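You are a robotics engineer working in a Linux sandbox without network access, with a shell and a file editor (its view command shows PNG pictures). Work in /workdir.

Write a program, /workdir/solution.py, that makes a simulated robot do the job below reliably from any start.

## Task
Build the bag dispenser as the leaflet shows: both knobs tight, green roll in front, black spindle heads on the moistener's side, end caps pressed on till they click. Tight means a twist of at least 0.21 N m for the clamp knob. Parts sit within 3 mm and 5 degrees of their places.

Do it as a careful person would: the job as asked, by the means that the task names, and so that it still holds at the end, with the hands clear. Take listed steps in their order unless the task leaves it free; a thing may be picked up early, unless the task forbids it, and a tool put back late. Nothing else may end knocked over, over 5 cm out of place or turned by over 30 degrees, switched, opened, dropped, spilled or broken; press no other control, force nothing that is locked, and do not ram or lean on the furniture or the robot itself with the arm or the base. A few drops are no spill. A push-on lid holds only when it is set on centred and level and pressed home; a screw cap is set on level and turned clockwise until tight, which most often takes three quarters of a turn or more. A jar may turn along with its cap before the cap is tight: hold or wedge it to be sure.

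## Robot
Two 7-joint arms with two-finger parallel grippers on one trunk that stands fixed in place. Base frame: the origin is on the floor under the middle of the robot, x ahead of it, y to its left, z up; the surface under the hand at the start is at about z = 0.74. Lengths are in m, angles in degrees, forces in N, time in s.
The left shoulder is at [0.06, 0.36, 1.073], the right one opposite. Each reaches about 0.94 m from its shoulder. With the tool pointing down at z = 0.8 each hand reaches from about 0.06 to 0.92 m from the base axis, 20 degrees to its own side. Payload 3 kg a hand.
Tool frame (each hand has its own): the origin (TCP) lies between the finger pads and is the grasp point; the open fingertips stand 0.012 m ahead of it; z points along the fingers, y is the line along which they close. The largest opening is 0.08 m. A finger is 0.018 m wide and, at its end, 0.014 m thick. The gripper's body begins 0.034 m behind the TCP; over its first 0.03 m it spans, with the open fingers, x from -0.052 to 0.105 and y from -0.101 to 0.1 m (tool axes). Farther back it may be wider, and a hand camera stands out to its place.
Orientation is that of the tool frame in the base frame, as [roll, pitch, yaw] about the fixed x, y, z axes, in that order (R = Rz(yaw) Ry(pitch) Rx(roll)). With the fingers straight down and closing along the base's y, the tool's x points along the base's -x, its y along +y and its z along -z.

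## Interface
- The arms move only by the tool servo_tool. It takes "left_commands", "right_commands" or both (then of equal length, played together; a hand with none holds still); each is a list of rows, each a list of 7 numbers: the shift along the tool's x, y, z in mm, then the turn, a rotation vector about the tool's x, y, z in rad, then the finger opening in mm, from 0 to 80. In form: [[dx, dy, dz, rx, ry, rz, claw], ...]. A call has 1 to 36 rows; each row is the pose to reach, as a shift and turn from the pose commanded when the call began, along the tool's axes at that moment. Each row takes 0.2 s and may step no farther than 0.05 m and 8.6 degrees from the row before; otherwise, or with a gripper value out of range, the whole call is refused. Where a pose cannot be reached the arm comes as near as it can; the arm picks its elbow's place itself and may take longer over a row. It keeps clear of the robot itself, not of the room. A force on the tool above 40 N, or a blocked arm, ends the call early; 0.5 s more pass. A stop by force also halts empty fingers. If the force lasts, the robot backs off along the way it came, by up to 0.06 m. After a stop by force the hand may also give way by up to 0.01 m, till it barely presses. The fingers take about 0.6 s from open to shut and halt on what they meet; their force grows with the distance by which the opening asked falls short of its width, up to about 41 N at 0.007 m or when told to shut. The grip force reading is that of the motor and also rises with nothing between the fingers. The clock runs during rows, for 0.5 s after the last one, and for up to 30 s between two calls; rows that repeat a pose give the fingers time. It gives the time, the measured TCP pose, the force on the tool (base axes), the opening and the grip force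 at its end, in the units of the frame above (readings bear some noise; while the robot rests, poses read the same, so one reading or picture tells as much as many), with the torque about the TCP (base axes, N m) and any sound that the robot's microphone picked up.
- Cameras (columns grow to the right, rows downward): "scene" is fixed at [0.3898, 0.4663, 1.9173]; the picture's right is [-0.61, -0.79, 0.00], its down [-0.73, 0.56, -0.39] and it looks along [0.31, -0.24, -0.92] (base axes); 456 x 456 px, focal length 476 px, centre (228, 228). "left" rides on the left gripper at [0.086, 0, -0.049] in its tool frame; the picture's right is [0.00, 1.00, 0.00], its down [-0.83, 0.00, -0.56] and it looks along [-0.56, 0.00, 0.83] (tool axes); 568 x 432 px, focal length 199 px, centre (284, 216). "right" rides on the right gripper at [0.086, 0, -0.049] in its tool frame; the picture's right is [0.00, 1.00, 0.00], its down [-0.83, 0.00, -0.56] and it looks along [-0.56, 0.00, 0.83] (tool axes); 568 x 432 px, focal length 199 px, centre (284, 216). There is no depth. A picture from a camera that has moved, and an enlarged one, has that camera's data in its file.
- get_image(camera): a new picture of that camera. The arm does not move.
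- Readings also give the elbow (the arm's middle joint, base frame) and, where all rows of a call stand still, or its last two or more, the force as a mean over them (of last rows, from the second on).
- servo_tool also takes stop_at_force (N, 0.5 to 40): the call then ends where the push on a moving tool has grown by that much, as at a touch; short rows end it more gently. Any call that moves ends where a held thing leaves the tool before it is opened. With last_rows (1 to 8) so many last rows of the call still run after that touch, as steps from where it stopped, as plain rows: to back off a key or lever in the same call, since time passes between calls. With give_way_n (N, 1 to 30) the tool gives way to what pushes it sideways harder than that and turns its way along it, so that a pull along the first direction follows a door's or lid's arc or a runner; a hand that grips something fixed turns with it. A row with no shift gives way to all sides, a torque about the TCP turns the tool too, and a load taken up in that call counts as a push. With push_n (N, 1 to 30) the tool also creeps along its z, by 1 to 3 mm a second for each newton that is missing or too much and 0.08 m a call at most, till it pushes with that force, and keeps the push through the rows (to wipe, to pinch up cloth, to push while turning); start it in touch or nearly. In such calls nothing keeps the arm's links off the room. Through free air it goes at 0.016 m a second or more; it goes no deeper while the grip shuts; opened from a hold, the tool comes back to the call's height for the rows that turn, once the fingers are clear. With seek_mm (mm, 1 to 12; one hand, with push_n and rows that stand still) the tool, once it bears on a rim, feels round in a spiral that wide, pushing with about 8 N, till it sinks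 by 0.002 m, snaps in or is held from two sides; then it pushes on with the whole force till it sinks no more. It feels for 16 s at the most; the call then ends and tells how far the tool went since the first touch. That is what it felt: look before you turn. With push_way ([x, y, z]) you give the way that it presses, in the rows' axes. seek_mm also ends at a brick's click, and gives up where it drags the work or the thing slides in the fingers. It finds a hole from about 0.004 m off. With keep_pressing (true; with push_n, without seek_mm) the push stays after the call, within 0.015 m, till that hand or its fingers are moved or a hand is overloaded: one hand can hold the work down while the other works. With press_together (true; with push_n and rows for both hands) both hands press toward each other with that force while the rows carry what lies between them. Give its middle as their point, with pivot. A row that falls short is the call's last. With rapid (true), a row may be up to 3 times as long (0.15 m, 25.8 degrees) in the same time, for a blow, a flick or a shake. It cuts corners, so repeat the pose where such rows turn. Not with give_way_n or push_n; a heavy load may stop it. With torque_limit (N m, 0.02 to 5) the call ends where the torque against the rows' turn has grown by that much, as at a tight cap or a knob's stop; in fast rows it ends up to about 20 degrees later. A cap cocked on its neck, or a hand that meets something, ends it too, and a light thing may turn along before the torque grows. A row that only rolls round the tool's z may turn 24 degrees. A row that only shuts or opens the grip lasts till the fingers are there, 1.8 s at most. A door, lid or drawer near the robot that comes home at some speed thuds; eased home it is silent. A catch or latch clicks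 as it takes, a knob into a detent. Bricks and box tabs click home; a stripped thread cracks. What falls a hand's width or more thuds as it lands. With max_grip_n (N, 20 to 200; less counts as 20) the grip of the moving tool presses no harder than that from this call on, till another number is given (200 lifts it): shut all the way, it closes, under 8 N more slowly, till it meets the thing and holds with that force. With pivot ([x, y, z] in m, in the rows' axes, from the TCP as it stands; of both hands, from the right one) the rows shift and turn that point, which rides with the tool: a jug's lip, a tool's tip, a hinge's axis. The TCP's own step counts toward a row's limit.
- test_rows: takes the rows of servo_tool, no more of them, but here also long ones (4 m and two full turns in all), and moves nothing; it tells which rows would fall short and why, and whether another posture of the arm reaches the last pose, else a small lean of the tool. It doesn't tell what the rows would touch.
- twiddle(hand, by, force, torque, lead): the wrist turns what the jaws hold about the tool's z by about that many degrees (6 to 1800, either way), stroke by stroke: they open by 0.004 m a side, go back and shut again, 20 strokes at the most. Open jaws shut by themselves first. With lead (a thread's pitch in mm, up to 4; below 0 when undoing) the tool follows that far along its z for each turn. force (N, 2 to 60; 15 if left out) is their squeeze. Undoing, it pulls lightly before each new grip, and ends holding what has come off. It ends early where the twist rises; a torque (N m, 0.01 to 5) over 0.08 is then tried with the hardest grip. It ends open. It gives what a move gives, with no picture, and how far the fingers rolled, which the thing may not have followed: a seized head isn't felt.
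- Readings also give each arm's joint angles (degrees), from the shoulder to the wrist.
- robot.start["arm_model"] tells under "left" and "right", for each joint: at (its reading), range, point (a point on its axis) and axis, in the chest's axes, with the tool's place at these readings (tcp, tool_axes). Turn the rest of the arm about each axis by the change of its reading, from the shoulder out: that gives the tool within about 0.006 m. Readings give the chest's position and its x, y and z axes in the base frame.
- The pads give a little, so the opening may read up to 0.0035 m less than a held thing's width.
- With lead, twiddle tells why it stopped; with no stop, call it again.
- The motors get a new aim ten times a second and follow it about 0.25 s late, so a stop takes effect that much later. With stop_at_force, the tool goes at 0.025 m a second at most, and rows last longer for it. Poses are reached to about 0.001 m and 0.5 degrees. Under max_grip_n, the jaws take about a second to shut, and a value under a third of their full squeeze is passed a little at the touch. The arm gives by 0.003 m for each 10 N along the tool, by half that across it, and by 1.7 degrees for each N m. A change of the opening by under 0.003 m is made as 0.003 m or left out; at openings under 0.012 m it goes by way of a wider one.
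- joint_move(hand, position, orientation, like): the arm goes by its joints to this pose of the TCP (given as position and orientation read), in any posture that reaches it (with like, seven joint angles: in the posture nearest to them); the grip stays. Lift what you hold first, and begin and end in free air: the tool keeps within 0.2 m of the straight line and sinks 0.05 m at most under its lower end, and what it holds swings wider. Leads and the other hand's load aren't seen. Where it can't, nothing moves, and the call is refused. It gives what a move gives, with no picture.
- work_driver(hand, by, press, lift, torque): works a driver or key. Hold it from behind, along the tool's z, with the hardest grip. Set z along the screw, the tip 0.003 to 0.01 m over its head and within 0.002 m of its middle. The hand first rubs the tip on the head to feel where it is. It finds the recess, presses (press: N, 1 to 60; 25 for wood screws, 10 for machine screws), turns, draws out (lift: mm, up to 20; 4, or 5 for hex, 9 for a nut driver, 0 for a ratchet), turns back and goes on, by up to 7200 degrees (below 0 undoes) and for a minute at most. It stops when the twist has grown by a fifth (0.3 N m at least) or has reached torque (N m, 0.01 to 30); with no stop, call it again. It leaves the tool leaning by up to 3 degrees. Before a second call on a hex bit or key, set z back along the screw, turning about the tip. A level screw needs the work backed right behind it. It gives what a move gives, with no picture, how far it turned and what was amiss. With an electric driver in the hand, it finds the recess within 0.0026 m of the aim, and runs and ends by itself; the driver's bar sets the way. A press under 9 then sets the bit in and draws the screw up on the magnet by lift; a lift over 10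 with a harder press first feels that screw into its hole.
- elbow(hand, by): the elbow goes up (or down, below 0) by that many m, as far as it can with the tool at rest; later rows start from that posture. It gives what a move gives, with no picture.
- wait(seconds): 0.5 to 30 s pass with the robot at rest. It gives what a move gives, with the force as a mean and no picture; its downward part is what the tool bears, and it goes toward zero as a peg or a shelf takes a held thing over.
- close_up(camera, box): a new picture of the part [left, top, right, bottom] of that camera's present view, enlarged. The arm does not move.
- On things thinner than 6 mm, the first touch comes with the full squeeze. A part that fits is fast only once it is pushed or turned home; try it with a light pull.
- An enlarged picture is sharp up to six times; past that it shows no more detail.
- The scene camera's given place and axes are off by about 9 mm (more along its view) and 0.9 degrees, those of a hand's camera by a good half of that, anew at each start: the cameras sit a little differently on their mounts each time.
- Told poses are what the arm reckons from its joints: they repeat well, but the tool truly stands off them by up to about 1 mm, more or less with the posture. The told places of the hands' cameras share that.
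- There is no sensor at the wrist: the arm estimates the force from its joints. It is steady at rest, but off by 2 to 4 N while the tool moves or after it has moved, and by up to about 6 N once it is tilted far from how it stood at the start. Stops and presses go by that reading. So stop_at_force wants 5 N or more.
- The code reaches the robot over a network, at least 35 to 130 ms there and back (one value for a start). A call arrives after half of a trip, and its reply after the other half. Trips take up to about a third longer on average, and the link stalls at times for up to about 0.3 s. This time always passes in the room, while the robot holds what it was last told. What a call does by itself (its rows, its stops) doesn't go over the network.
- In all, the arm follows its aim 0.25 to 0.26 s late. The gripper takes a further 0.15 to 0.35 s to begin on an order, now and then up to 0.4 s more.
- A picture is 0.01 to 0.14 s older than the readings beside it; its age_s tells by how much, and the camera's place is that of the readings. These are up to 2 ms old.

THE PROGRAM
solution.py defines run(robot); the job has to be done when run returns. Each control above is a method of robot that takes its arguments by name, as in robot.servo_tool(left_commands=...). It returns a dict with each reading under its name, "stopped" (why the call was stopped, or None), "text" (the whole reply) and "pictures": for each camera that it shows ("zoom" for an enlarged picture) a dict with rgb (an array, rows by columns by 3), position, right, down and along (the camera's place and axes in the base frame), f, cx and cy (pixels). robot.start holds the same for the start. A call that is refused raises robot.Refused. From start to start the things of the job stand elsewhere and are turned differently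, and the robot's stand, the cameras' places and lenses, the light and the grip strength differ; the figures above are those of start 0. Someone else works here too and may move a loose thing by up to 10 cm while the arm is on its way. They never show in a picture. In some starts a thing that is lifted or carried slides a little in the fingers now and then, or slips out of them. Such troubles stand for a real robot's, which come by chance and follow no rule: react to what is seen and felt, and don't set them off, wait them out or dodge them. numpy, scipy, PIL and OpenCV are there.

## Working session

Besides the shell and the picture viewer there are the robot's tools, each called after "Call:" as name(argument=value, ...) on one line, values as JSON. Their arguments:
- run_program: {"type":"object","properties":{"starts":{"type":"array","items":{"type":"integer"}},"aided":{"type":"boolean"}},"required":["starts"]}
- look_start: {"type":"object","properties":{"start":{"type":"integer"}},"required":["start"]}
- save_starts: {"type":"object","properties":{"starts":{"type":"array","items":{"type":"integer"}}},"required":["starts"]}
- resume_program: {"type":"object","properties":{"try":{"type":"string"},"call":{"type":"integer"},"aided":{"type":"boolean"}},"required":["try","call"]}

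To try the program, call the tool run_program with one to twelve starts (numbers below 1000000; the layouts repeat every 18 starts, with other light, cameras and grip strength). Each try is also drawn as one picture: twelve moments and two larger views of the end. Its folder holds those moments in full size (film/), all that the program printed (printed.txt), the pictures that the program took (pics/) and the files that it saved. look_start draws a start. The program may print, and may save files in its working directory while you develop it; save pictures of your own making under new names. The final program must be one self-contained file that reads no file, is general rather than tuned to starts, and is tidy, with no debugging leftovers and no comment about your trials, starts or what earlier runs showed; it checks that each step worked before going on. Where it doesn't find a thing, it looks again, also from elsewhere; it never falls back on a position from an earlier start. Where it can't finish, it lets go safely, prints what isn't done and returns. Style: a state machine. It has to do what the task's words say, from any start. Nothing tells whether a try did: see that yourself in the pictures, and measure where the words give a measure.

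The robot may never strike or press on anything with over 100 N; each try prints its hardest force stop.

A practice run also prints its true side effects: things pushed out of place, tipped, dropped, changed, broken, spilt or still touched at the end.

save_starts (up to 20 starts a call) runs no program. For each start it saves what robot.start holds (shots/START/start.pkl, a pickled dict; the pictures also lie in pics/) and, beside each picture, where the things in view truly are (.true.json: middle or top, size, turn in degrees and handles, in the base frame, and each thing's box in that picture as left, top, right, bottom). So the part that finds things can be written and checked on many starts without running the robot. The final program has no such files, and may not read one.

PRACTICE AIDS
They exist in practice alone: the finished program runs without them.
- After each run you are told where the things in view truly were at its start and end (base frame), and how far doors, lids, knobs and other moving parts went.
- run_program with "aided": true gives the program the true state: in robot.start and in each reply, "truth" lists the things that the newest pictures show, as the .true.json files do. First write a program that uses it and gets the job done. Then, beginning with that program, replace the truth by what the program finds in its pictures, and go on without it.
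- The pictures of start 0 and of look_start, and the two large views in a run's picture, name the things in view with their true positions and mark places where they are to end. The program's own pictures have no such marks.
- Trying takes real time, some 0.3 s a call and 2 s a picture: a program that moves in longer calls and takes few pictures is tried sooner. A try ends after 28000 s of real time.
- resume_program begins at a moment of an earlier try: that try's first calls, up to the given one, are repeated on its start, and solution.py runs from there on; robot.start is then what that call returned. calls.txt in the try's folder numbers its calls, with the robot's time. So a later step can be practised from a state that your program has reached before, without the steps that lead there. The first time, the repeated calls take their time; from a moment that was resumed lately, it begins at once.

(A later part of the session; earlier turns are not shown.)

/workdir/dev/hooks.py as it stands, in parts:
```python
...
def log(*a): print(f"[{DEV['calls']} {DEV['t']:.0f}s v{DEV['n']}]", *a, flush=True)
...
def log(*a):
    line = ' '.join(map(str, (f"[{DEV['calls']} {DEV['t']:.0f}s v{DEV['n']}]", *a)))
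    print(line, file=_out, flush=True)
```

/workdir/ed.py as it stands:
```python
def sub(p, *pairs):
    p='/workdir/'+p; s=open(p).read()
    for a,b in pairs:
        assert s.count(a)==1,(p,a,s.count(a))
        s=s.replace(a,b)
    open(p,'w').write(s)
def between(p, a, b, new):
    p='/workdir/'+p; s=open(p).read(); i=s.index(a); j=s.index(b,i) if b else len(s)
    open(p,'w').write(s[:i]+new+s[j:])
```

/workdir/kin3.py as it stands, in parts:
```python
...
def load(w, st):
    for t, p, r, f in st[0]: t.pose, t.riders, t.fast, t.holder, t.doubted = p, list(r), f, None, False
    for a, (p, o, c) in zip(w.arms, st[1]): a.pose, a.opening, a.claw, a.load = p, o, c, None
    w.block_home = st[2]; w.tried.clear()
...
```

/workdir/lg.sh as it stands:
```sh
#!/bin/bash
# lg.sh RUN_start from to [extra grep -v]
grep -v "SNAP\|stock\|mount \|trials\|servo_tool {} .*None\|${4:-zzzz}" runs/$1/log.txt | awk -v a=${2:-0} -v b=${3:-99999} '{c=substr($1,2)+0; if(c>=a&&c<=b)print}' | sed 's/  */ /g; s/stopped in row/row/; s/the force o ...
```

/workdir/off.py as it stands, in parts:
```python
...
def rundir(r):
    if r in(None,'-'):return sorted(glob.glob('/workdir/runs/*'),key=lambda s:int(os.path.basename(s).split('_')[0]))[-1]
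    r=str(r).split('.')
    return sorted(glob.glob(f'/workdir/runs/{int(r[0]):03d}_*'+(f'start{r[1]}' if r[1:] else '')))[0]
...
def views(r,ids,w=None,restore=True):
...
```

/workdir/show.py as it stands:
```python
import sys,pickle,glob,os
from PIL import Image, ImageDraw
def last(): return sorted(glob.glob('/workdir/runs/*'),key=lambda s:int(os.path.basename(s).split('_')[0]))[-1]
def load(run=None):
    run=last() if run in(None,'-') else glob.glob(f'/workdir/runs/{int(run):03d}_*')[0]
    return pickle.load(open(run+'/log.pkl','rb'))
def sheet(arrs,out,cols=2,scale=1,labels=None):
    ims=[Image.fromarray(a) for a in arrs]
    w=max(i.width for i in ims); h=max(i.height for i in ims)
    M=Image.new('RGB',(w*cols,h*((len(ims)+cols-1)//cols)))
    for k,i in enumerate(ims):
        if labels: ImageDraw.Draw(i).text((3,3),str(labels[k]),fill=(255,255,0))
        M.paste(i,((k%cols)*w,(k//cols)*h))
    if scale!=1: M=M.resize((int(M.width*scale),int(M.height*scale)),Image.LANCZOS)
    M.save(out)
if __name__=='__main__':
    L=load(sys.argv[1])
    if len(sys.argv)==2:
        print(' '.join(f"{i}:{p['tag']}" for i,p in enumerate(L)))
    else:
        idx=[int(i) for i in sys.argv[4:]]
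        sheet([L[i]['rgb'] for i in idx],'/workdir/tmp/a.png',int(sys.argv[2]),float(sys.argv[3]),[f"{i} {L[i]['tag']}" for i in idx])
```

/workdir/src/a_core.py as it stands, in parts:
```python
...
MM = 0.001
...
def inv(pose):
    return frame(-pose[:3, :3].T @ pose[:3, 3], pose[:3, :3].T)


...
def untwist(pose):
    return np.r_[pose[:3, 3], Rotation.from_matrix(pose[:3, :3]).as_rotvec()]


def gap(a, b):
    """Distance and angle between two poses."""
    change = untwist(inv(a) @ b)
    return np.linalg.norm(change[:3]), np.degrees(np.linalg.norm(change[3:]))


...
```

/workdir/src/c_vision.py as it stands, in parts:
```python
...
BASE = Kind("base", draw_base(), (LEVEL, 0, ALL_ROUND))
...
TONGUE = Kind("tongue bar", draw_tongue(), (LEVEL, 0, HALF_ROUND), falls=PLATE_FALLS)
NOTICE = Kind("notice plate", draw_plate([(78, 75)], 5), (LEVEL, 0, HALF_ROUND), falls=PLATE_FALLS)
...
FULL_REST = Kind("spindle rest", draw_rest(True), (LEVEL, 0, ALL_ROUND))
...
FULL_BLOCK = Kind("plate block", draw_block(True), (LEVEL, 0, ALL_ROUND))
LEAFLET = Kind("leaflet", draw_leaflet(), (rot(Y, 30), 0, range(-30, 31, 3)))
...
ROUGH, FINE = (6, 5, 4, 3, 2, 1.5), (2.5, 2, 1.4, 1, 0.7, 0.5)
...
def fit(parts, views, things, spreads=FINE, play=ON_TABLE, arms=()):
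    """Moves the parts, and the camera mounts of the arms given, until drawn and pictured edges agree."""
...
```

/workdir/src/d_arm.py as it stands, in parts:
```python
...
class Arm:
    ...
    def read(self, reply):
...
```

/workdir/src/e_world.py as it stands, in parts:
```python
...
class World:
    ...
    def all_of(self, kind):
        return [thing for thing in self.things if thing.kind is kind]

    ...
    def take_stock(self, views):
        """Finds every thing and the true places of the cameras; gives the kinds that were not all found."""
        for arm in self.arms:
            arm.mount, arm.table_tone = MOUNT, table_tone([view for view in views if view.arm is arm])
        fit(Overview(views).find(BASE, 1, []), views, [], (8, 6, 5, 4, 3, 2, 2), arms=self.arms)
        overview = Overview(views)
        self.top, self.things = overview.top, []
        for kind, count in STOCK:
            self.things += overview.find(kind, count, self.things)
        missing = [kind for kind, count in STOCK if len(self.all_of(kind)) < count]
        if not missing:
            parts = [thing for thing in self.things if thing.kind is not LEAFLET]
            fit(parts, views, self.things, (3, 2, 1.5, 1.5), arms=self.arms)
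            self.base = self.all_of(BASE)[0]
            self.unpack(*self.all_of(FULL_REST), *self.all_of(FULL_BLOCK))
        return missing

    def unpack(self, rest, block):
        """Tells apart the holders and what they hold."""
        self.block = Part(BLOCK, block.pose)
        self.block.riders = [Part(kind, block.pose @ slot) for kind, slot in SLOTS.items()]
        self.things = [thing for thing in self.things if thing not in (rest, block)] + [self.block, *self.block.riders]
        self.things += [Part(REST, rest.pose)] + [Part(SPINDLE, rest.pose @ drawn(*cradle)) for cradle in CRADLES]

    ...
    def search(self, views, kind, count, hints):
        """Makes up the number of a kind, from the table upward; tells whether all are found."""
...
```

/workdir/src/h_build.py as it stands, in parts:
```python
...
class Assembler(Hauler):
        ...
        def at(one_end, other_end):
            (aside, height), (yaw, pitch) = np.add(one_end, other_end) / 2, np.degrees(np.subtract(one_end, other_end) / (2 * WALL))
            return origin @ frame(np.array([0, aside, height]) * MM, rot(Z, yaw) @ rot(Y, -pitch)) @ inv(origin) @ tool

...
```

View /workdir/tmp/a.png

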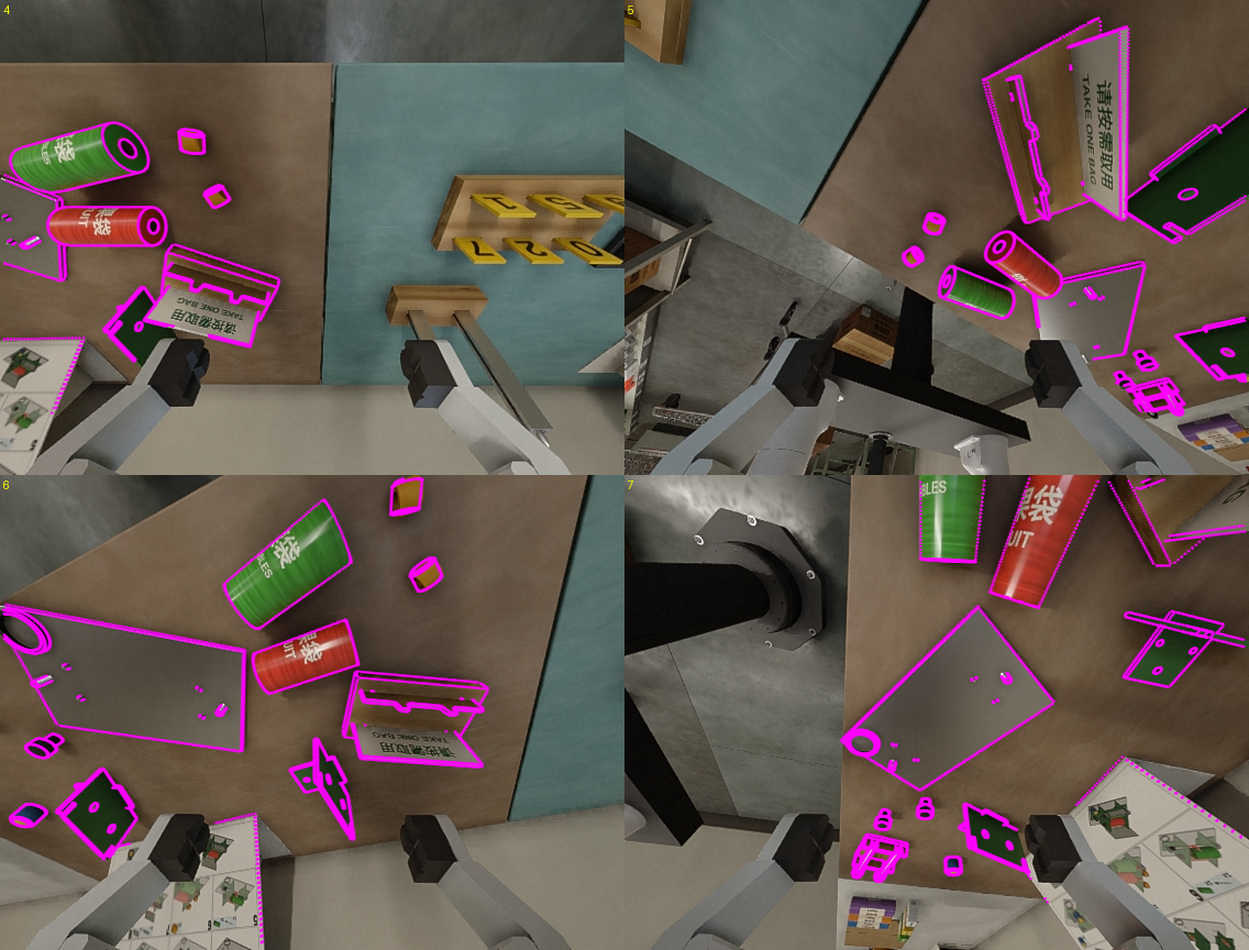

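```bash
cd /workdir && PYTHONPATH=.:$PYTHONPATH python3 - <<'EOF'
from ed import sub
sub('src/e_world.py',
('''            parts = [thing for thing in self.things if thing.kind is not LEAFLET]
            fit(parts, views, self.things, (3, 2, 1.5, 1.5), arms=self.arms)
            self.base = self.all_of(BASE)[0]
            self.unpack(*self.all_of(FULL_REST), *self.all_of(FULL_BLOCK))
        return missing
''','''            self.calibrate(views)
            self.base = self.all_of(BASE)[0]
            self.unpack(*self.all_of(FULL_REST), *self.all_of(FULL_BLOCK))
        return missing

    def calibrate(self, views):
        """Fits all parts and both cameras' mounts together, until the mounts stay where they are."""
        parts = [thing for thing in self.things if thing.kind is not LEAFLET]
        for spreads in [ROUGH] + 4 * [ROUGH[3:]]:
            before = [arm.mount for arm in self.arms]
            fit(parts, views, self.things, spreads, arms=self.arms)
            if max(gap(mount, arm.mount)[0] for mount, arm in zip(before, self.arms)) < 0.1 * MM:
                break
'''))
EOF
cat > c2.py <<'EOF'
from off import *
import off,time
off.log=lambda *a:None
for r in sys.argv[1:]:
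    w0,(v,)=views(r,[8]); old={}
    for i in range(8,40):
        d=pickle.load(open(f'{rundir(r)}/v/{i:03d}.pkl','rb')); old.setdefault(d['name'],d['mount'])
    w,vs=views(r,range(8),restore=False);t=time.time()
    miss=w.take_stock(vs);t=time.time()-t
    out=[np.round(untwist(inv(old[a.name])@a.mount)[:3]*1000,1) for a in w.arms if a.name in old]
    b=[a.mount for a in w.arms]
    fit([t for t in w.things if t.kind not in (LEAFLET,NOTICE,TONGUE)],vs,w.things,(8,)+ROUGH+(1.5,1.5),arms=w.arms)
    print(r,miss,f'{t:.0f}s',*out,'then',[round(gap(m,a.mount)[0]*1000,2) for m,a in zip(b,w.arms)],flush=True)
EOF
A=$(ls -d runs/0{59,60,61,62,63,65,66}_start* | sed 's/runs\/0\([0-9]*\)_start/\1./'); N=$(echo $A | wc -w); (python3 c2.py $(echo $A | cut -d' ' -f1-20) > tmp/c2a.txt 2>&1 &) ; python3 c2.py $(echo $A | cut -d' ' -f21-) > tmp/c2b.txt 2>&1; sleep 20; cat tmp/c2a.txt tmp/c2b.txt | sed 's/  */ /g'
```

```text
Still running in the background as job /tmp/bash_jobs.1000/b8433eea3f60 (pid 14604).
```

```bash
cd /workdir && sed 's/  */ /g' tmp/c2a.txt tmp/c2b.txt; echo; W=230 ./lg.sh 066_start153 0 99999 | grep -n "STATE CAPS" | head -3
```

```text
59.116 [] 35s [-0.1 0. -0.1] then [np.float64(0.13), np.float64(0.05)]
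59.117 [] 34s [-0. 0.3 0.1] [-0. -0.2 0.1] then [np.float64(0.08), np.float64(0.05)]
59.118 [] 32s [-0.3 0.2 0.2] [-0.1 -0.2 -0. ] then [np.float64(0.2), np.float64(0.02)]
59.119 [] 39s [-0. 0. 0.] [ 0. -0.1 0. ] then [np.float64(0.05), np.float64(0.09)]
59.120 [] 35s [ 0. 0.1 -0. ] [ 0.4 -0.2 0. ] then [np.float64(0.14), np.float64(0.04)]
59.121 [] 35s [-0.1 0.2 0.1] [ 0.1 -0. 0. ] then [np.float64(0.03), np.float64(0.06)]
60.109 [] 40s [-0. 0. 0.] then [np.float64(0.03), np.float64(0.04)]
60.110 [] 38s [-0. 0.2 0. ] [-0. 0. 0.] then [np.float64(0.06), np.float64(0.05)]
60.122 [] 41s [ 0. -0. -0.] then [np.float64(0.1), np.float64(0.07)]
60.123 [] 43s [-0. 0.2 -0. ] [-0. 0.1 0. ] then [np.float64(0.1), np.float64(0.19)]
60.124 [] 39s [-0. -0. 0.] [0. 0. 0.] then [np.float64(0.04), np.float64(0.03)]
60.125 [] 38s [ 0.1 -0. 0. ] [ 0. -0.1 -0.1] then [np.float64(0.04), np.float64(0.04)]
61.126 [] 41s [-0.8 0.4 0.3] [-0. -0. -0.] then [np.float64(0.06), np.float64(0.04)]
62.134 [] 36s [-0.9 0.8 1. ] [-0. -0. 0.1] then [np.float64(0.06), np.float64(0.03)]
62.135 [] 29s [-0. 0.1 -0. ] then [np.float64(0.07), np.float64(0.13)]
63.136 [] 37s [-0. 0. 0.] [-0. -0.1 -0. ] then [np.float64(0.09), np.float64(0.07)]
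63.137 [] 32s [0.4 0.1 0.1] [-0. -0.2 -0. ] then [np.float64(0.05), np.float64(0.03)]
63.138 [] 35s [0. 0.1 0. ] [-0. -0. -0.] then [np.float64(0.11), np.float64(0.03)]
63.139 [] 40s [-0.2 0.3 -0.2] [-0.1 -0.1 0. ] then [np.float64(0.05), np.float64(0.11)]
63.140 [] 39s [-0.3 0.3 -0.2] then [np.float64(0.27), np.float64(0.08)]
63.141 [] 39s [-0.3 0.3 -0.1] [0. 0.1 0. ] then [np.float64(0.11), np.float64(0.14)]
65.142 [] 39s [ 0. 0. -0.] [ 0. -0. -0.] then [np.float64(0.23), np.float64(0.08)]
65.143 [] 37s [0.3 0.2 0.1] [0. 0. 0.] then [np.float64(0.09), np.float64(0.03)]
65.144 [] 38s [-0. -0. -0.1] [-0. -0. -0.] then [np.float64(0.04), np.float64(0.02)]
65.145 [] 40s [-0. 0. 0.] then [np.float64(0.09), np.float64(0.08)]
65.146 [] 41s [-0. 0. 0.] [-0. -0. 0.] then [np.float64(0.06), np.float64(0.03)]

173:[556 1235s v148] STATE CAPS
217:[672 1456s v184] STATE CAPS
225:[692 1528s v192] STATE CAPS
```

```bash
cd /workdir && W=210 ./lg.sh 066_start153 556 99999 "STATE [BKR][ANO][SOL]\|STATE CHEEKS" | head -90
```

```text
[556 1235s v148] STATE CAPS
[556 1235s v148] take end cap left [743.1 525.6 756.5] [-180. 0. -114.4] [691.1 182. 800. ] [180. -0. 90.]
[559 1247s v149] measure left end cap 0.89 [0.83 0.34 0. ] [0. 0. 177.]
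[559 1247s v149] take end cap left [744.9 530.1 756.5] [180. 0. 62.6] [691.1 182. 800. ] [180. -0. 90.]
[562 1254s v150] measure left end cap 0.87 [-0.53 0.26 0. ] [0. 0. -0.34]
[563 1259s v150] left servo_tool {'stop_at_force': 15} [744.8 530.3 757.4] [-179.7 -0.1 62.4] F [-2.5 1.5 -0.2] M [-0.14 -0.4 0.23] w 38.8 0.2 | None {'stops so far': '1, the hardest at 40 N'}
[569 1265s v151] measure left end cap held 0.78 [0.05 0.64 -0.22] [0.01 -0.04 -0.13]
[573 1272s v153] sight base 0.79 [0.93 -0.06 -0.26] [-0.03 0. -0.19]
[575 1276s v153] right servo_tool {'stop_at_force': 6} [691.1 7.3 797.5] [179.9 0. -90.2] F [-0.9 -2.1 2.7] M [0.16 0.01 -0.06] w 0.0 37.6 | row 7 (right hand): touch
[578 1283s v155] sight base 0.73 [0.08 1.8 -0.22] [-0.06 -0.02 1.1 ] end cap 0.85 [-0.19 -0. 0.1 ] [0. 0.09 -0.08]
[584 1288s v157] sight base 0.75 [0. 0.37 -0.41] [-0.03 -0.03 0.27] end cap 0.87 [0.05 -0.01 -0.02] [-0. -0.06 -0.05]
[589 1296s v157] left servo_tool {'stop_at_force': 8} [691.8 181.9 800.4] [-179.9 -0.1 91.1] F [-2.9 2.9 2.5] M [0.04 -0.4 0.11] w 21.5 49.2 | None {'stops so far': '1, the hardest at 40 N'}
[589 1296s v157] cap [-0.09 0.11 0.45]
[593 1299s v159] sight base 0.81 [-0.21 -0.19 -0.66] [-0.09 0.01 -0.08] end cap 0.84 [0.73 0.19 1.41] [0. 0.13 -0.74]
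[593 1299s v159] left end cap [0.86 0.21 1.64]
[597 1303s v161] sight base 0.85 [0.14 0.06 -0.5 ] [-0.04 -0. -0.06]
[599 1306s v161] left servo_tool {'stop_at_force': 6} [691.3 198.2 797.6] [-179.6 0.3 91.1] F [-1.6 3. 1. ] M [-0.17 -0.11 0.16] w 0.0 37.7 | None {'stops so far': '1, the hardest at 40 N'}
[600 1308s v161] squeeze 8 [-1.9 5.7 1. ] [-1. -5.5 -0.2] [-95.48 35.33 58.24] [95.71 32.77 58.12]
[601 1309s v161] squeeze 14 [-2.2 10.8 -0.5] [-1.9 -11.4 0.9] [-95.57 35.64 58.54] [95.51 32.68 58.12]
[602 1310s v161] squeeze 19 [-1.8 13.9 0.5] [-0.8 -14.8 1. ] [-95.57 35.44 58.44] [95.41 32.58 58.02]
[603 1311s v161] squeeze 23 [-2.3 20.1 1.4] [-3.1 -20.1 2.5] [-95.37 35.63 58.34] [95.51 32.68 58.12]
[604 1312s v161] squeeze 26 [-0.8 23.2 0.2] [-1.6 -22.6 1. ] [-95.28 35.13 58.54] [95.5 32.38 58.12]
[605 1313s v161] squeeze 29 [-0.6 24.6 0.7] [-2.6 -27.1 1.6] [-94.38 35.11 58.74] [95.4 32.28 58.02]
[611 1318s v163] sight base 0.85 [0.22 0.1 -0.38] [-0.09 0.04 0.07] end cap 0.87 [3.41 0.05 1.88] [-0. -0.14 -0.39]
[611 1318s v163] cap True -0.1200284851662764
[611 1318s v163] take end cap left [679.4 592.2 756.5] [180. 0. 51.3] [619.7 180.1 800. ] [180. -0. 91.1]
[614 1329s v164] measure left end cap 0.87 [-0.38 -0.5 0. ] [0. 0. 0.3]
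[615 1334s v164] left servo_tool {'stop_at_force': 15} [678.6 592.7 756.1] [180. -0.1 51.5] F [-1.8 1.2 -0.1] M [-0.19 -0.44 0.2 ] w 38.0 0.1 | None {'stops so far': '1, the hardest at 40 N'}
[619 1338s v165] measure left end cap held 0.76 [-0.41 -0.23 -0.05] [-0. -0.12 -0.01]
[623 1345s v167] sight base 0.74 [-0.5 -2.02 0. ] [0.03 0.02 -1.32]
[625 1349s v167] right servo_tool {'stop_at_force': 6} [618.4 8.7 797.2] [180. 0.2 -90.5] F [-0.6 -1.9 1.4] M [0.07 -0.06 -0.04] w 0.0 37.9 | row 6 (right hand): touch
[628 1356s v169] sight base 0.70 [-0.1 1.43 0.09] [-0.04 -0.03 1.17] end cap 0.85 [-0.23 0.05 0.11] [0. 0.1 -0.01]
[634 1361s v171] sight base 0.67 [-0.08 0.4 0.13] [-0.06 -0.04 0.1 ] end cap 0.81 [0.05 -0.01 -0.01] [-0. -0.03 -0.01]
[639 1369s v171] left servo_tool {'stop_at_force': 8} [619.6 181.8 800.5] [-179.8 0.4 91. ] F [-1.1 5.5 -0.5] M [0.03 -0.1 0.01] w 21.5 48.5 | None {'stops so far': '1, the hardest at 40 N'}
[639 1369s v171] cap [-1. 0.08 -0.28]
[643 1372s v173] sight base 0.83 [0.84 0.22 -0.67] [-0.09 -0.04 0.03] end cap 0.00 [-0.09 0.12 -0.27] [-0. -0.01 -0. ]
[643 1372s v173] TROUBLE CAPS the end cap is not where it was thought to be
[643 1372s v173] STATE RECOVER
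[649 1390s v173] STATE SURVEY
[672 1456s v184] examine end cap 0.75 [599.4 202.6 759.4] [0.3 -0.8 157.5]
[672 1456s v184] STATE CAPS
[672 1456s v184] TROUBLE CAPS there is no place to which a hand can bring the end cap
[672 1456s v184] STATE RECOVER
[675 1492s v184] STATE SURVEY
[692 1528s v192] STATE CAPS
[692 1528s v192] take end cap right [591.6 206.2 764.5] [180. -44.2 -27.6] [595. -96.3 756.4] [180. -45. -27.6]
[695 1569s v193] measure right end cap 0.8 [-0.53 -0.22 0.01] [0.06 0.02 4.08]
[696 1573s v193] right servo_tool {'stop_at_force': 15} [591.4 205.7 764.7] [179.9 -44.1 -23.9] F [-2.8 -0.6 0.5] M [-0.04 -0.05 0.07] w 35.9 0.0 | None {'stops so far': '1, the hardest at 40 N'}
[700 1577s v194] measure right end cap held 0.6 [1.14 0.29 0.59] [9.91 0.01 -179.62]
[700 1577s v194] TROUBLE CAPS the end cap sits awry in the fingers
[700 1577s v194] STATE RECOVER
[703 1588s v195] measure right end cap held 0.87 [1.15 -0.14 0.44] [10.92 -0.03 -179.44]
[703 1588s v195] TROUBLE RECOVER the end cap sits awry in the fingers
[703 1588s v195] STATE RECOVER
[705 1589s v196] measure right end cap held 0.83 [0.02 -0.01 -0.13] [0. 0.13 0.12]
[710 1595s v196] right servo_tool {'stop_at_force': 7} [594.6 -96.4 756.3] [179.9 -44. -23. ] F [-1.7 -0.3 3.4] M [-0.13 0.01 -0.12] w 21.7 48.8 | None {'stops so far': '1, the hardest at 40 N'}
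[713 1598s v197] measure right end cap 0.9 [0.88 -0.27 0. ] [0. 0. 0.3]
[714 1606s v197] STATE SURVEY
[731 1641s v205] STATE CAPS
[731 1641s v205] take end cap left [603.8 -100.3 756.5] [180. 0. -21.7] [619.3 181.2 799.6] [180. 0. 89.9]
[733 1658s v206] measure left end cap 0.87 [-0.3 -0.34 0. ] [0. 0. -0.9]
[734 1663s v206] left servo_tool {'stop_at_force': 15} [603.9 -100.3 756.6] [179.9 0.1 -22.5] F [-0.2 -0.1 -0.3] M [0.06 -0.23 0.33] w 38.2 0.0 | None {'stops so far': '1, the hardest at 40 N'}
[737 1666s v207] measure left end cap held 0.73 [-0.12 0.33 -0.18] [0.01 0.07 0.04]
[739 1671s v207] missed [192.73 8.71 -168.72] [0.12 0.16 33.11] stops so far: 1, the hardest at 40 N
[739 1671s v207] TROUBLE CAPS the right hand did not get there: out of reach
[739 1671s v207] STATE RECOVER
[742 1675s v208] measure left end cap held 0.74 [-0.05 0. 0.03] [0. -0.04 0.05]
[747 1681s v208] left servo_tool {'stop_at_force': 7} [604.3 -100.9 756.2] [179.9 0.1 -22.5] F [-1.5 0. 0. ] M [-0.23 -0.4 0.19] w 21.7 49.5 | None {'stops so far': '1, the hardest at 40 N'}
[750 1684s v209] measure left end cap 0.87 [-0.19 -0.3 0. ] [0. 0. 0.23]
[752 1694s v209] STATE SURVEY
[769 1728s v217] STATE CAPS
[769 1728s v217] take end cap left [603.6 -101.1 756.5] [180. 0. -21.6] [619.3 181.4 799.6] [180. 0. 89.9]
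[771 1743s v218] measure left end cap 0.88 [-0.59 -0.87 0. ] [0. 0. -0.69]
[772 1747s v218] left servo_tool {'stop_at_force': 15} [604.2 -100.1 756.8] [180. 0.2 -22.2] F [-1.7 -0.7 -0.6] M [0.12 -0.39 0.18] w 38.6 0.1 | None {'stops so far': '1, the hardest at 40 N'}
[778 1753s v219] measure left end cap held 0.74 [-0.09 -0.49 -0.17] [-0.01 -0.25 0.04]
[780 1757s v219] missed [193.29 6.05 -169.32] [-0.05 0.01 33.47] stops so far: 1, the hardest at 40 N
[780 1757s v219] TROUBLE CAPS the right hand did not get there: out of reach
[780 1757s v219] STATE RECOVER
[783 1762s v220] measure left end cap held 0.75 [-0. 0.01 -0.01] [0. 0.03 0.01]
[788 1768s v220] left servo_tool {'stop_at_force': 7} [604.4 -100.6 756.2] [-179.6 -0.4 -22.2] F [-3.3 1.1 1.6] M [-0.24 -0.45 0.14] w 21.7 48.9 | None {'stops so far': '1, the hardest at 40 N'}
[791 1771s v221] measure left end cap 0.88 [-0.23 -0.17 0. ] [0. 0. 0.06]
[793 1781s v221] STATE SURVEY
[810 1815s v229] STATE CAPS
[810 1815s v229] take end cap left [603.8 -101. 756.5] [180. 12. -22.9] [619.5 181.3 799.6] [180. 12. 89.8]
[812 1830s v230] measure left end cap 0.93 [-0.26 -0.6 0. ] [0. 0. 0.76]
[813 1834s v230] left servo_tool {'stop_at_force': 15} [604.8 -99.9 757.1] [179.8 12. -22.4] F [-1.7 0.9 0.8] M [-0.02 -0.43 0.16] w 38.6 0.1 | None {'stops so far': '1, the hardest at 40 N'}
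[819 1840s v231] measure left end cap held 0.89 [-0.31 0.49 -0.22] [0.01 -0.57 0.09]
[821 1844s v231] missed [225.79 5.8 -168.3 ] [0.04 0.03 38.83] stops so far: 1, the hardest at 40 N
[821 1844s v231] TROUBLE CAPS the right hand did not get there: out of reach
[821 1844s v231] STATE RECOVER
```

```bash
cd /workdir && sed -n '76,80p;534,537p;576,579p' runs/066_start150/calls.txt | cut -c1-260; grep -E "^\[(53[3-6]|57[5-8]|62[0-3]) " runs/066_start150/log.txt | grep servo | sed 's/  */ /g' | cut -c1-330; grep -n "trials end cap" runs/066_start153/log.txt | tail -22 | head -12; python3 off.py 66.153 3 0.75 168 170 171 172 173 193 194 195 196
```

```text
76 211.1 s servo_tool
77 212.0 s servo_tool
78 212.9 s servo_tool
79 214.5 s servo_tool
80 215.6 s servo_tool
534 1419.6 s servo_tool
535 1432.2 s servo_tool
536 1433.7 s servo_tool
537 1435.2 s servo_tool
576 1536.9 s servo_tool
577 1548.4 s servo_tool
578 1549.9 s servo_tool
579 1551.5 s servo_tool
[535 1432s v166] left servo_tool {} [672.3 171.5 796.3] [179.9 0. 72.9] F [-0.7 -0.1 0.6] M [-0.08 0.02 -0.07] w 0.0 33.0 | stopped in row 33 (left hand): the held thing left the tool; the commanded pose is now the measured one {}
[577 1548s v182] left servo_tool {} [673.2 171.6 795.9] [-180. 0.1 73.9] F [-1.6 0.1 1.3] M [-0.02 -0.08 -0.15] w 0.0 32.9 | stopped in row 33 (left hand): the held thing left the tool; the commanded pose is now the measured one {}
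[622 1668s v200] left servo_tool {} [673.1 171.6 796.2] [-180. 0. 74.8] F [-0.8 1. 1.1] M [-0.11 -0.13 -0.2 ] w 0.0 33.0 | stopped in row 13 (left hand): the force on the tool passed its limit at 40 N (the readings are from after the stop); the commanded pose is now the measured one {'stops so far': '1, the hardest at 40 N'}
357:[705 1589s v196]    trials end cap [0.83 0.53]
360:[713 1598s v197]    trials end cap [0.9  0.23 0.28 0.3  0.19 0.26 0.56 0.25 0.22 0.31 0.18 0.25]
395:[733 1658s v206]    trials end cap [0.87 0.43 0.24 0.36 0.21 0.32 0.59 0.25 0.22 0.38 0.26 0.45]
398:[737 1666s v207]    trials end cap [0.73 0.38]
404:[742 1675s v208]    trials end cap [0.74 0.38]
407:[750 1684s v209]    trials end cap [0.87 0.44 0.22 0.35 0.22 0.32 0.6  0.26 0.22 0.34 0.24 0.42]
442:[771 1743s v218]    trials end cap [0.88 0.42 0.24 0.34 0.19 0.32 0.6  0.24 0.2  0.33 0.21 0.45]
445:[778 1753s v219]    trials end cap [0.74 0.38]
451:[783 1762s v220]    trials end cap [0.75 0.36]
454:[791 1771s v221]    trials end cap [0.88 0.39 0.22 0.33 0.22 0.31 0.6  0.26 0.21 0.36 0.25 0.39]
489:[812 1830s v230]    trials end cap [0.93 0.41 0.22 0.34 0.26 0.31 0.63 0.31 0.26 0.33 0.23 0.44]
492:[819 1840s v231]    trials end cap [0.89 0.53]
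```

View /workdir/tmp/a.png

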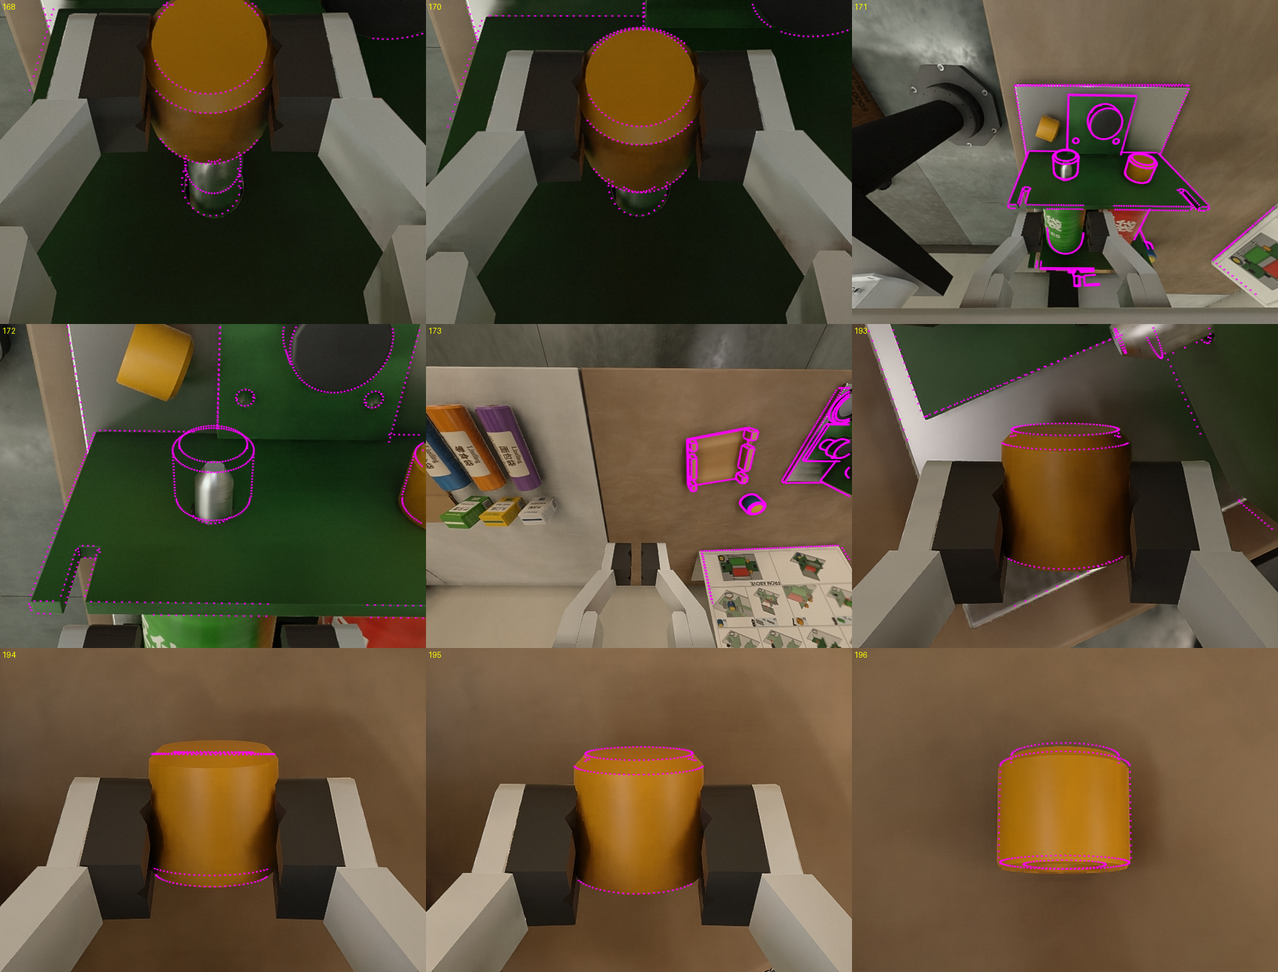

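```bash
cd /workdir && sed 's/  */ /g; s/np.float64//g' tmp/c2a.txt tmp/c2b.txt | awk '{print}' | grep -E "^(61|62.13[23]|65.147|66)" ; cat > cp.py <<'EOF'
import glob,re,sys,numpy as np
R=[]
for d in sorted(glob.glob('runs/0[5-9][0-9]_start*')):
    if int(d[5:8])<int(sys.argv[1]): continue
    L=open(d+'/log.txt').read().splitlines()
    for i,l in enumerate(L):
        if re.search(r'\]\s+cap \[',l):
            num=lambda s:[float(x) for x in s.split()]
            F=num(re.search(r' F \[([^\]]*)\]',L[i-1])[1]); o=num(re.search(r'cap \[([^\]]*)\]',l)[1])
            nx=[x for x in L[i+1:i+4] if 'left end cap' in x or 'TROUBLE' in x]
            after=num(re.search(r'cap \[([^\]]*)\]',nx[0])[1]) if nx and 'TROUBLE' not in nx[0] else ('LOST' if nx else 'retry')
            R.append((F[1],d[5:],o[0],'stop' if 'stopped' in L[i-1] else '',after if isinstance(after,str) else round(after[0]-3.3,1),F[2]))
for r in sorted(R): print(*r,end=' | ')
EOF
python3 cp.py 57 | sed 's/_start/./g'
```

```text
61.126 [] 41s [-0.8 0.4 0.3] [-0. -0. -0.] then [(0.06), (0.04)]
61.127 [] 39s [ 0. -0. -0.] then [(0.15), (0.08)]
65.147 [] 42s [-0. 0.1 -0. ] then [(0.16), (0.46)]
-1.0 066.151 -8.84 stop retry 0.0 | -0.4 063.137 -8.07 stop retry -0.9 | -0.4 066.149 -7.39 stop retry -1.2 | -0.2 061.130 -3.92 stop -3.1 3.6 | 0.1 061.127 -10.05 stop retry -1.1 | 0.3 063.139 -6.02 stop retry 1.9 | 0.6 066.151 0.06  -2.7 1.3 | 0.7 062.135 -8.91 stop retry 4.4 | 0.9 066.151 -0.1  -2.7 -0.6 | 1.0 063.139 -1.13 stop -2.2 1.5 | 1.2 065.144 -2.38 stop -3.3 0.5 | 1.9 062.134 -1.71 stop -2.3 0.0 | 2.3 066.152 -0.34  -2.1 -0.5 | 2.4 061.129 -0.15  -2.1 -0.3 | 2.5 063.138 -0.09  -2.9 -0.1 | 2.6 066.148 -0.31  -1.7 1.3 | 2.7 060.124 -10.02 stop retry 0.9 | 2.9 066.153 -0.09  -2.4 2.5 | 3.0 060.109 -0.64  -1.9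 2.0 | 3.0 060.122 -0.35  -3.2 1.5 | 3.1 061.131 0.3  -1.7 0.3 | 3.1 066.149 -0.19  -1.7 1.9 | 3.2 061.126 -2.7 stop -3.1 1.0 | 3.3 063.137 0.59  -2.0 -0.9 | 3.3 063.138 -1.11  -3.1 0.0 | 3.4 063.136 -2.18 stop -3.0 2.1 | 3.4 063.136 -0.29  -3.4 1.2 | 3.5 059.116 -1.14  -2.1 5.2 | 3.5 066.149 -1.11  -3.5 -0.5 | 3.6 060.110 -0.31  -2.7 0.0 | 3.8 061.129 -0.99  -3.4 -0.8 | 3.8 063.141 -0.13 stop -1.4 0.1 | 3.8 065.147 -0.92  -4.2 0.1 | 3.9 060.122 -1.15  -3.4 -0.5 | 3.9 061.128 -0.66  -2.5 -0.1 | 3.9 065.145 -0.95  -3.8 -0.3 | 4.0 066.152 -1.37  -4.1 -2.3 | 4.1 059.117 -0.24  -2.8 -0.7 | 4.1 059.121 -0.28  -1.6 -1.2 | 4.2 061.127 -0.77  -2.0 1.6 | 4.2 065.143 -0.41  -2.0 0.0 | 4.4 060.125 -0.35  -2.0 0.9 | 4.5 062.135 -2.91 stop -3.7 1.2 | 4.5 065.147 -0.85  -1.7 4.7 | 4.6 059.118 -0.69  -1.6 0.5 | 4.6 059.119 -0.44  -2.2 1.6 | 4.6 061.128 -1.47  -5.3 1.7 | 4.6 065.142 -0.92  -2.7 0.2 | 4.7 059.119 -0.75  -3.7 1.0 | 4.7 060.125 -0.88  -3.6 0.3 | 4.7 066.148 -0.56  -3.5 3.2 | 4.7 066.150 0.29  -2.7 -1.2 | 4.8 065.144 -0.25  -2.0 1.7 | 4.8 065.146 -0.13  -2.5 -0.1 | 4.9 062.135 -0.51  -3.4 1.3 | 5.0 059.117 -1.21  -3.3 -0.4 | 5.0 062.132 -1.5  -3.8 1.6 | 5.1 060.123 -0.61  -2.2 -0.8 | 5.2 065.142 -0.97  -4.4 0.0 | 5.4 060.110 -0.59  -4.2 0.0 | 5.4 063.139 -1.25  -3.5 2.0 | 5.4 063.140 -0.8  -2.7 0.9 | 5.5 059.116 -1.44  -4.4 4.2 | 5.5 061.130 -1.64  -3.6 6.5 | 5.5 065.145 -0.93  -3.8 -1.4 | 5.5 066.153 -1.0  LOST -0.5 | 5.6 060.124 -0.34  -2.2 0.5 | 5.7 062.132 -0.87  -3.2 1.1 | 5.8 059.120 -0.49  -2.1 2.9 | 5.9 059.120 -0.83  -3.3 -0.7 | 5.9 061.127 -1.04  -2.9 3.6 | 6.1 059.121 -1.01  -4.7 -1.9 | 6.1 063.137 -1.16  -3.9 1.6 | 6.1 063.141 -0.66  -4.8 -0.6 | 6.4 061.126 -0.39  -1.8 3.6 | 6.4 061.131 -0.92  -4.6 0.2 | 6.6 065.146 -0.64  -4.0 0.2 | 6.8 060.124 -0.89  -2.9 4.8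 | 7.0 060.123 -0.99  -4.4 0.0 | 7.0 062.134 -1.04  -2.0 2.7 | 7.5 063.140 -1.79  -4.2 1.6 | 7.5 065.143 -0.9  -3.3 0.0 | 7.6 059.118 -0.75  -2.5 -1.0 | 
```

```bash
cd /workdir && cat > sw.py <<'EOF'
import glob,re,sys,pickle,numpy as np
R=[]
for d in sorted(glob.glob('runs/0[4-9][0-9]_start*')):
    if int(d[5:8])<int(sys.argv[1]): continue
    try:L=[l for l in open(d+'/log.txt').read().splitlines() if 'trials' not in l]
    except FileNotFoundError: continue
    for i,l in enumerate(L):
        g=re.search(r' v(\d+)\]\s+measure \w+ cheek  ',l)
        if g and i+2<len(L) and "'stop_at_force': 15" in L[i+1]:
            try:v=pickle.load(open(f'{d}/v/{int(g[1])-1:03d}.pkl','rb'))
            except FileNotFoundError: continue
            T=v['tool'];tcp=T[:3,3]+.065*T[:3,2]
            c=min((p for n,p,h in v['things'] if n=='cheek'),key=lambda p:np.linalg.norm(p[:3,3]-tcp))
            loc=c[:3,:3].T@T[:3,2];at=c[:3,:3].T@(tcp-c[:3,3])
            sw=np.degrees(np.arcsin(abs((c[:3,:3].T@T[:3,1])[2])))*np.sign(loc[0])
            if abs(sw)>3 and c[2,2]>.9: R.append((round(sw),d[5:],'tilt',round(np.degrees(np.arcsin(loc[1]))),'y',round(at[1]*1000),'ok' if 'held' in L[i+2] else 'FAIL',re.search(r'w \S+ \S+',L[i+1])[0]))
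for r in sorted(R): print(*r)
EOF
python3 sw.py 44; sed 's/  */ /g; s/np.float64//g' tmp/c2a.txt tmp/c2b.txt | grep -E "^(61|62.13[23]|65.147|66)"
```

```text
-20 066_start150 tilt 25 y -21 FAIL w 32.8 0.0
-20 066_start150 tilt 25 y -20 FAIL w 32.6 0.1
-20 066_start150 tilt 25 y -20 FAIL w 32.8 0.0
-20 066_start150 tilt 25 y -20 FAIL w 33.1 0.1
-10 062_start132 tilt 12 y -1 ok w 32.5 0.1
-10 064_start132 tilt 12 y 0 ok w 32.5 0.0
10 059_start116 tilt -25 y 19 ok w 33.4 0.0
10 060_start110 tilt 0 y -1 ok w 32.5 0.1
10 061_start128 tilt 0 y 0 ok w 32.6 0.1
10 062_start134 tilt -25 y 20 ok w 33.3 0.1
10 064_start132 tilt 12 y -55 ok w 33.3 0.1
10 065_start142 tilt 25 y -1 ok w 33.3 0.0
10 065_start143 tilt -12 y -1 ok w 32.5 0.0
10 065_start145 tilt 25 y -40 ok w 33.0 0.1
10 065_start146 tilt 0 y 1 ok w 32.5 0.1
10 066_start152 tilt -25 y 20 ok w 32.3 0.0
20 059_start117 tilt 0 y 0 ok w 33.0 0.0
20 062_start132 tilt 25 y -20 ok w 33.3 0.1
20 062_start135 tilt 0 y 0 ok w 33.3 0.1
20 066_start153 tilt 0 y -1 ok w 33.4 0.1
30 059_start119 tilt -12 y 19 ok w 33.3 0.1
30 060_start109 tilt 0 y 0 ok w 33.5 0.0
30 061_start127 tilt 0 y 0 ok w 33.2 0.1
30 061_start129 tilt 12 y -55 ok w 33.5 0.1
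30 062_start133 tilt 12 y 0 ok w 33.5 0.0
30 063_start137 tilt -25 y 20 ok w 33.3 0.1
30 064_start129 tilt 12 y -53 ok w 33.5 0.1
30 064_start137 tilt -25 y 21 ok w 32.5 0.0
30 065_start145 tilt 0 y 0 ok w 33.5 0.0
30 065_start147 tilt 12 y -54 ok w 33.3 0.0
30 066_start151 tilt 12 y 0 ok w 33.4 0.0
38 059_start118 tilt 0 y 1 ok w 33.2 0.2
38 063_start136 tilt 0 y -1 ok w 33.4 0.0
61.126 [] 41s [-0.8 0.4 0.3] [-0. -0. -0.] then [(0.06), (0.04)]
61.127 [] 39s [ 0. -0. -0.] then [(0.15), (0.08)]
61.128 [] 40s [-0. 0.2 0.1] [-1.6 1.3 1.3] then [(0.19), (0.12)]
65.147 [] 42s [-0. 0.1 -0. ] then [(0.16), (0.46)]
66.148 [] 41s [ 0.1 -0. -0. ] [0. 0. 0.] then [(0.08), (0.08)]
```

```bash
cd /workdir && grep -h "trials end cap" runs/06*/log.txt | awk -F'[][]' '{n=split($4,a," "); if(n==2) print a[1]-a[2], a[1], a[2]}' | sort -g | head -12; echo; grep -h "trials end cap" runs/06*/log.txt | awk -F'[][]' '{n=split($4,a," "); if(n==2) c++} END{print c}'; grep -B1 -A1 "^\[700 .*trials" runs/066_start153/log.txt | cut -c1-150; grep -n "\[:, 2\].min()" src/*.py | cut -c1-170
```

```text
-0.35 0.52 0.87
-0.19 0.65 0.84
-0.02 0.58 0.6
-0.01 0.83 0.84
0.03 0.79 0.76
0.06 0.65 0.59
0.22 0.54 0.32
0.22 0.59 0.37
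0.25 0.62 0.37
0.26 0.62 0.36
0.26 0.64 0.38
0.28 0.63 0.35

111
[696 1573s v193]     right servo_tool {'stop_at_force': 15} [591.4 205.7 764.7] [179.9 -44.1 -23.9] F [-2.8 -0.6  0.5] M [-0.04 -0.05  0.07] w 35.9 0.
[700 1577s v194]    trials end cap [0.58 0.6 ]
[700 1577s v194]    measure right end cap held 0.6 [1.14 0.29 0.59] [   9.91    0.01 -179.62]
src/c_vision.py:393:        height = apply(part.pose, part.shape.cloud)[:, 2].min() - TABLE
src/e_world.py:238:        return min(self.distance(hand, tool, skip), apply(tool, hand.cloud)[:, 2].min() - TABLE + 2 * MM)
src/e_world.py:244:            height = apply(pose, arm.load.shape.cloud)[:, 2].min() - TABLE
src/f_handling.py:160:                sunk = max(0.0, TABLE - apply(part.pose, part.shape.cloud)[:, 2].min())
src/f_handling.py:233:        poses.append(shifted(part.pose, (TABLE - apply(part.pose, part.shape.cloud)[:, 2].min()) * Z))
```

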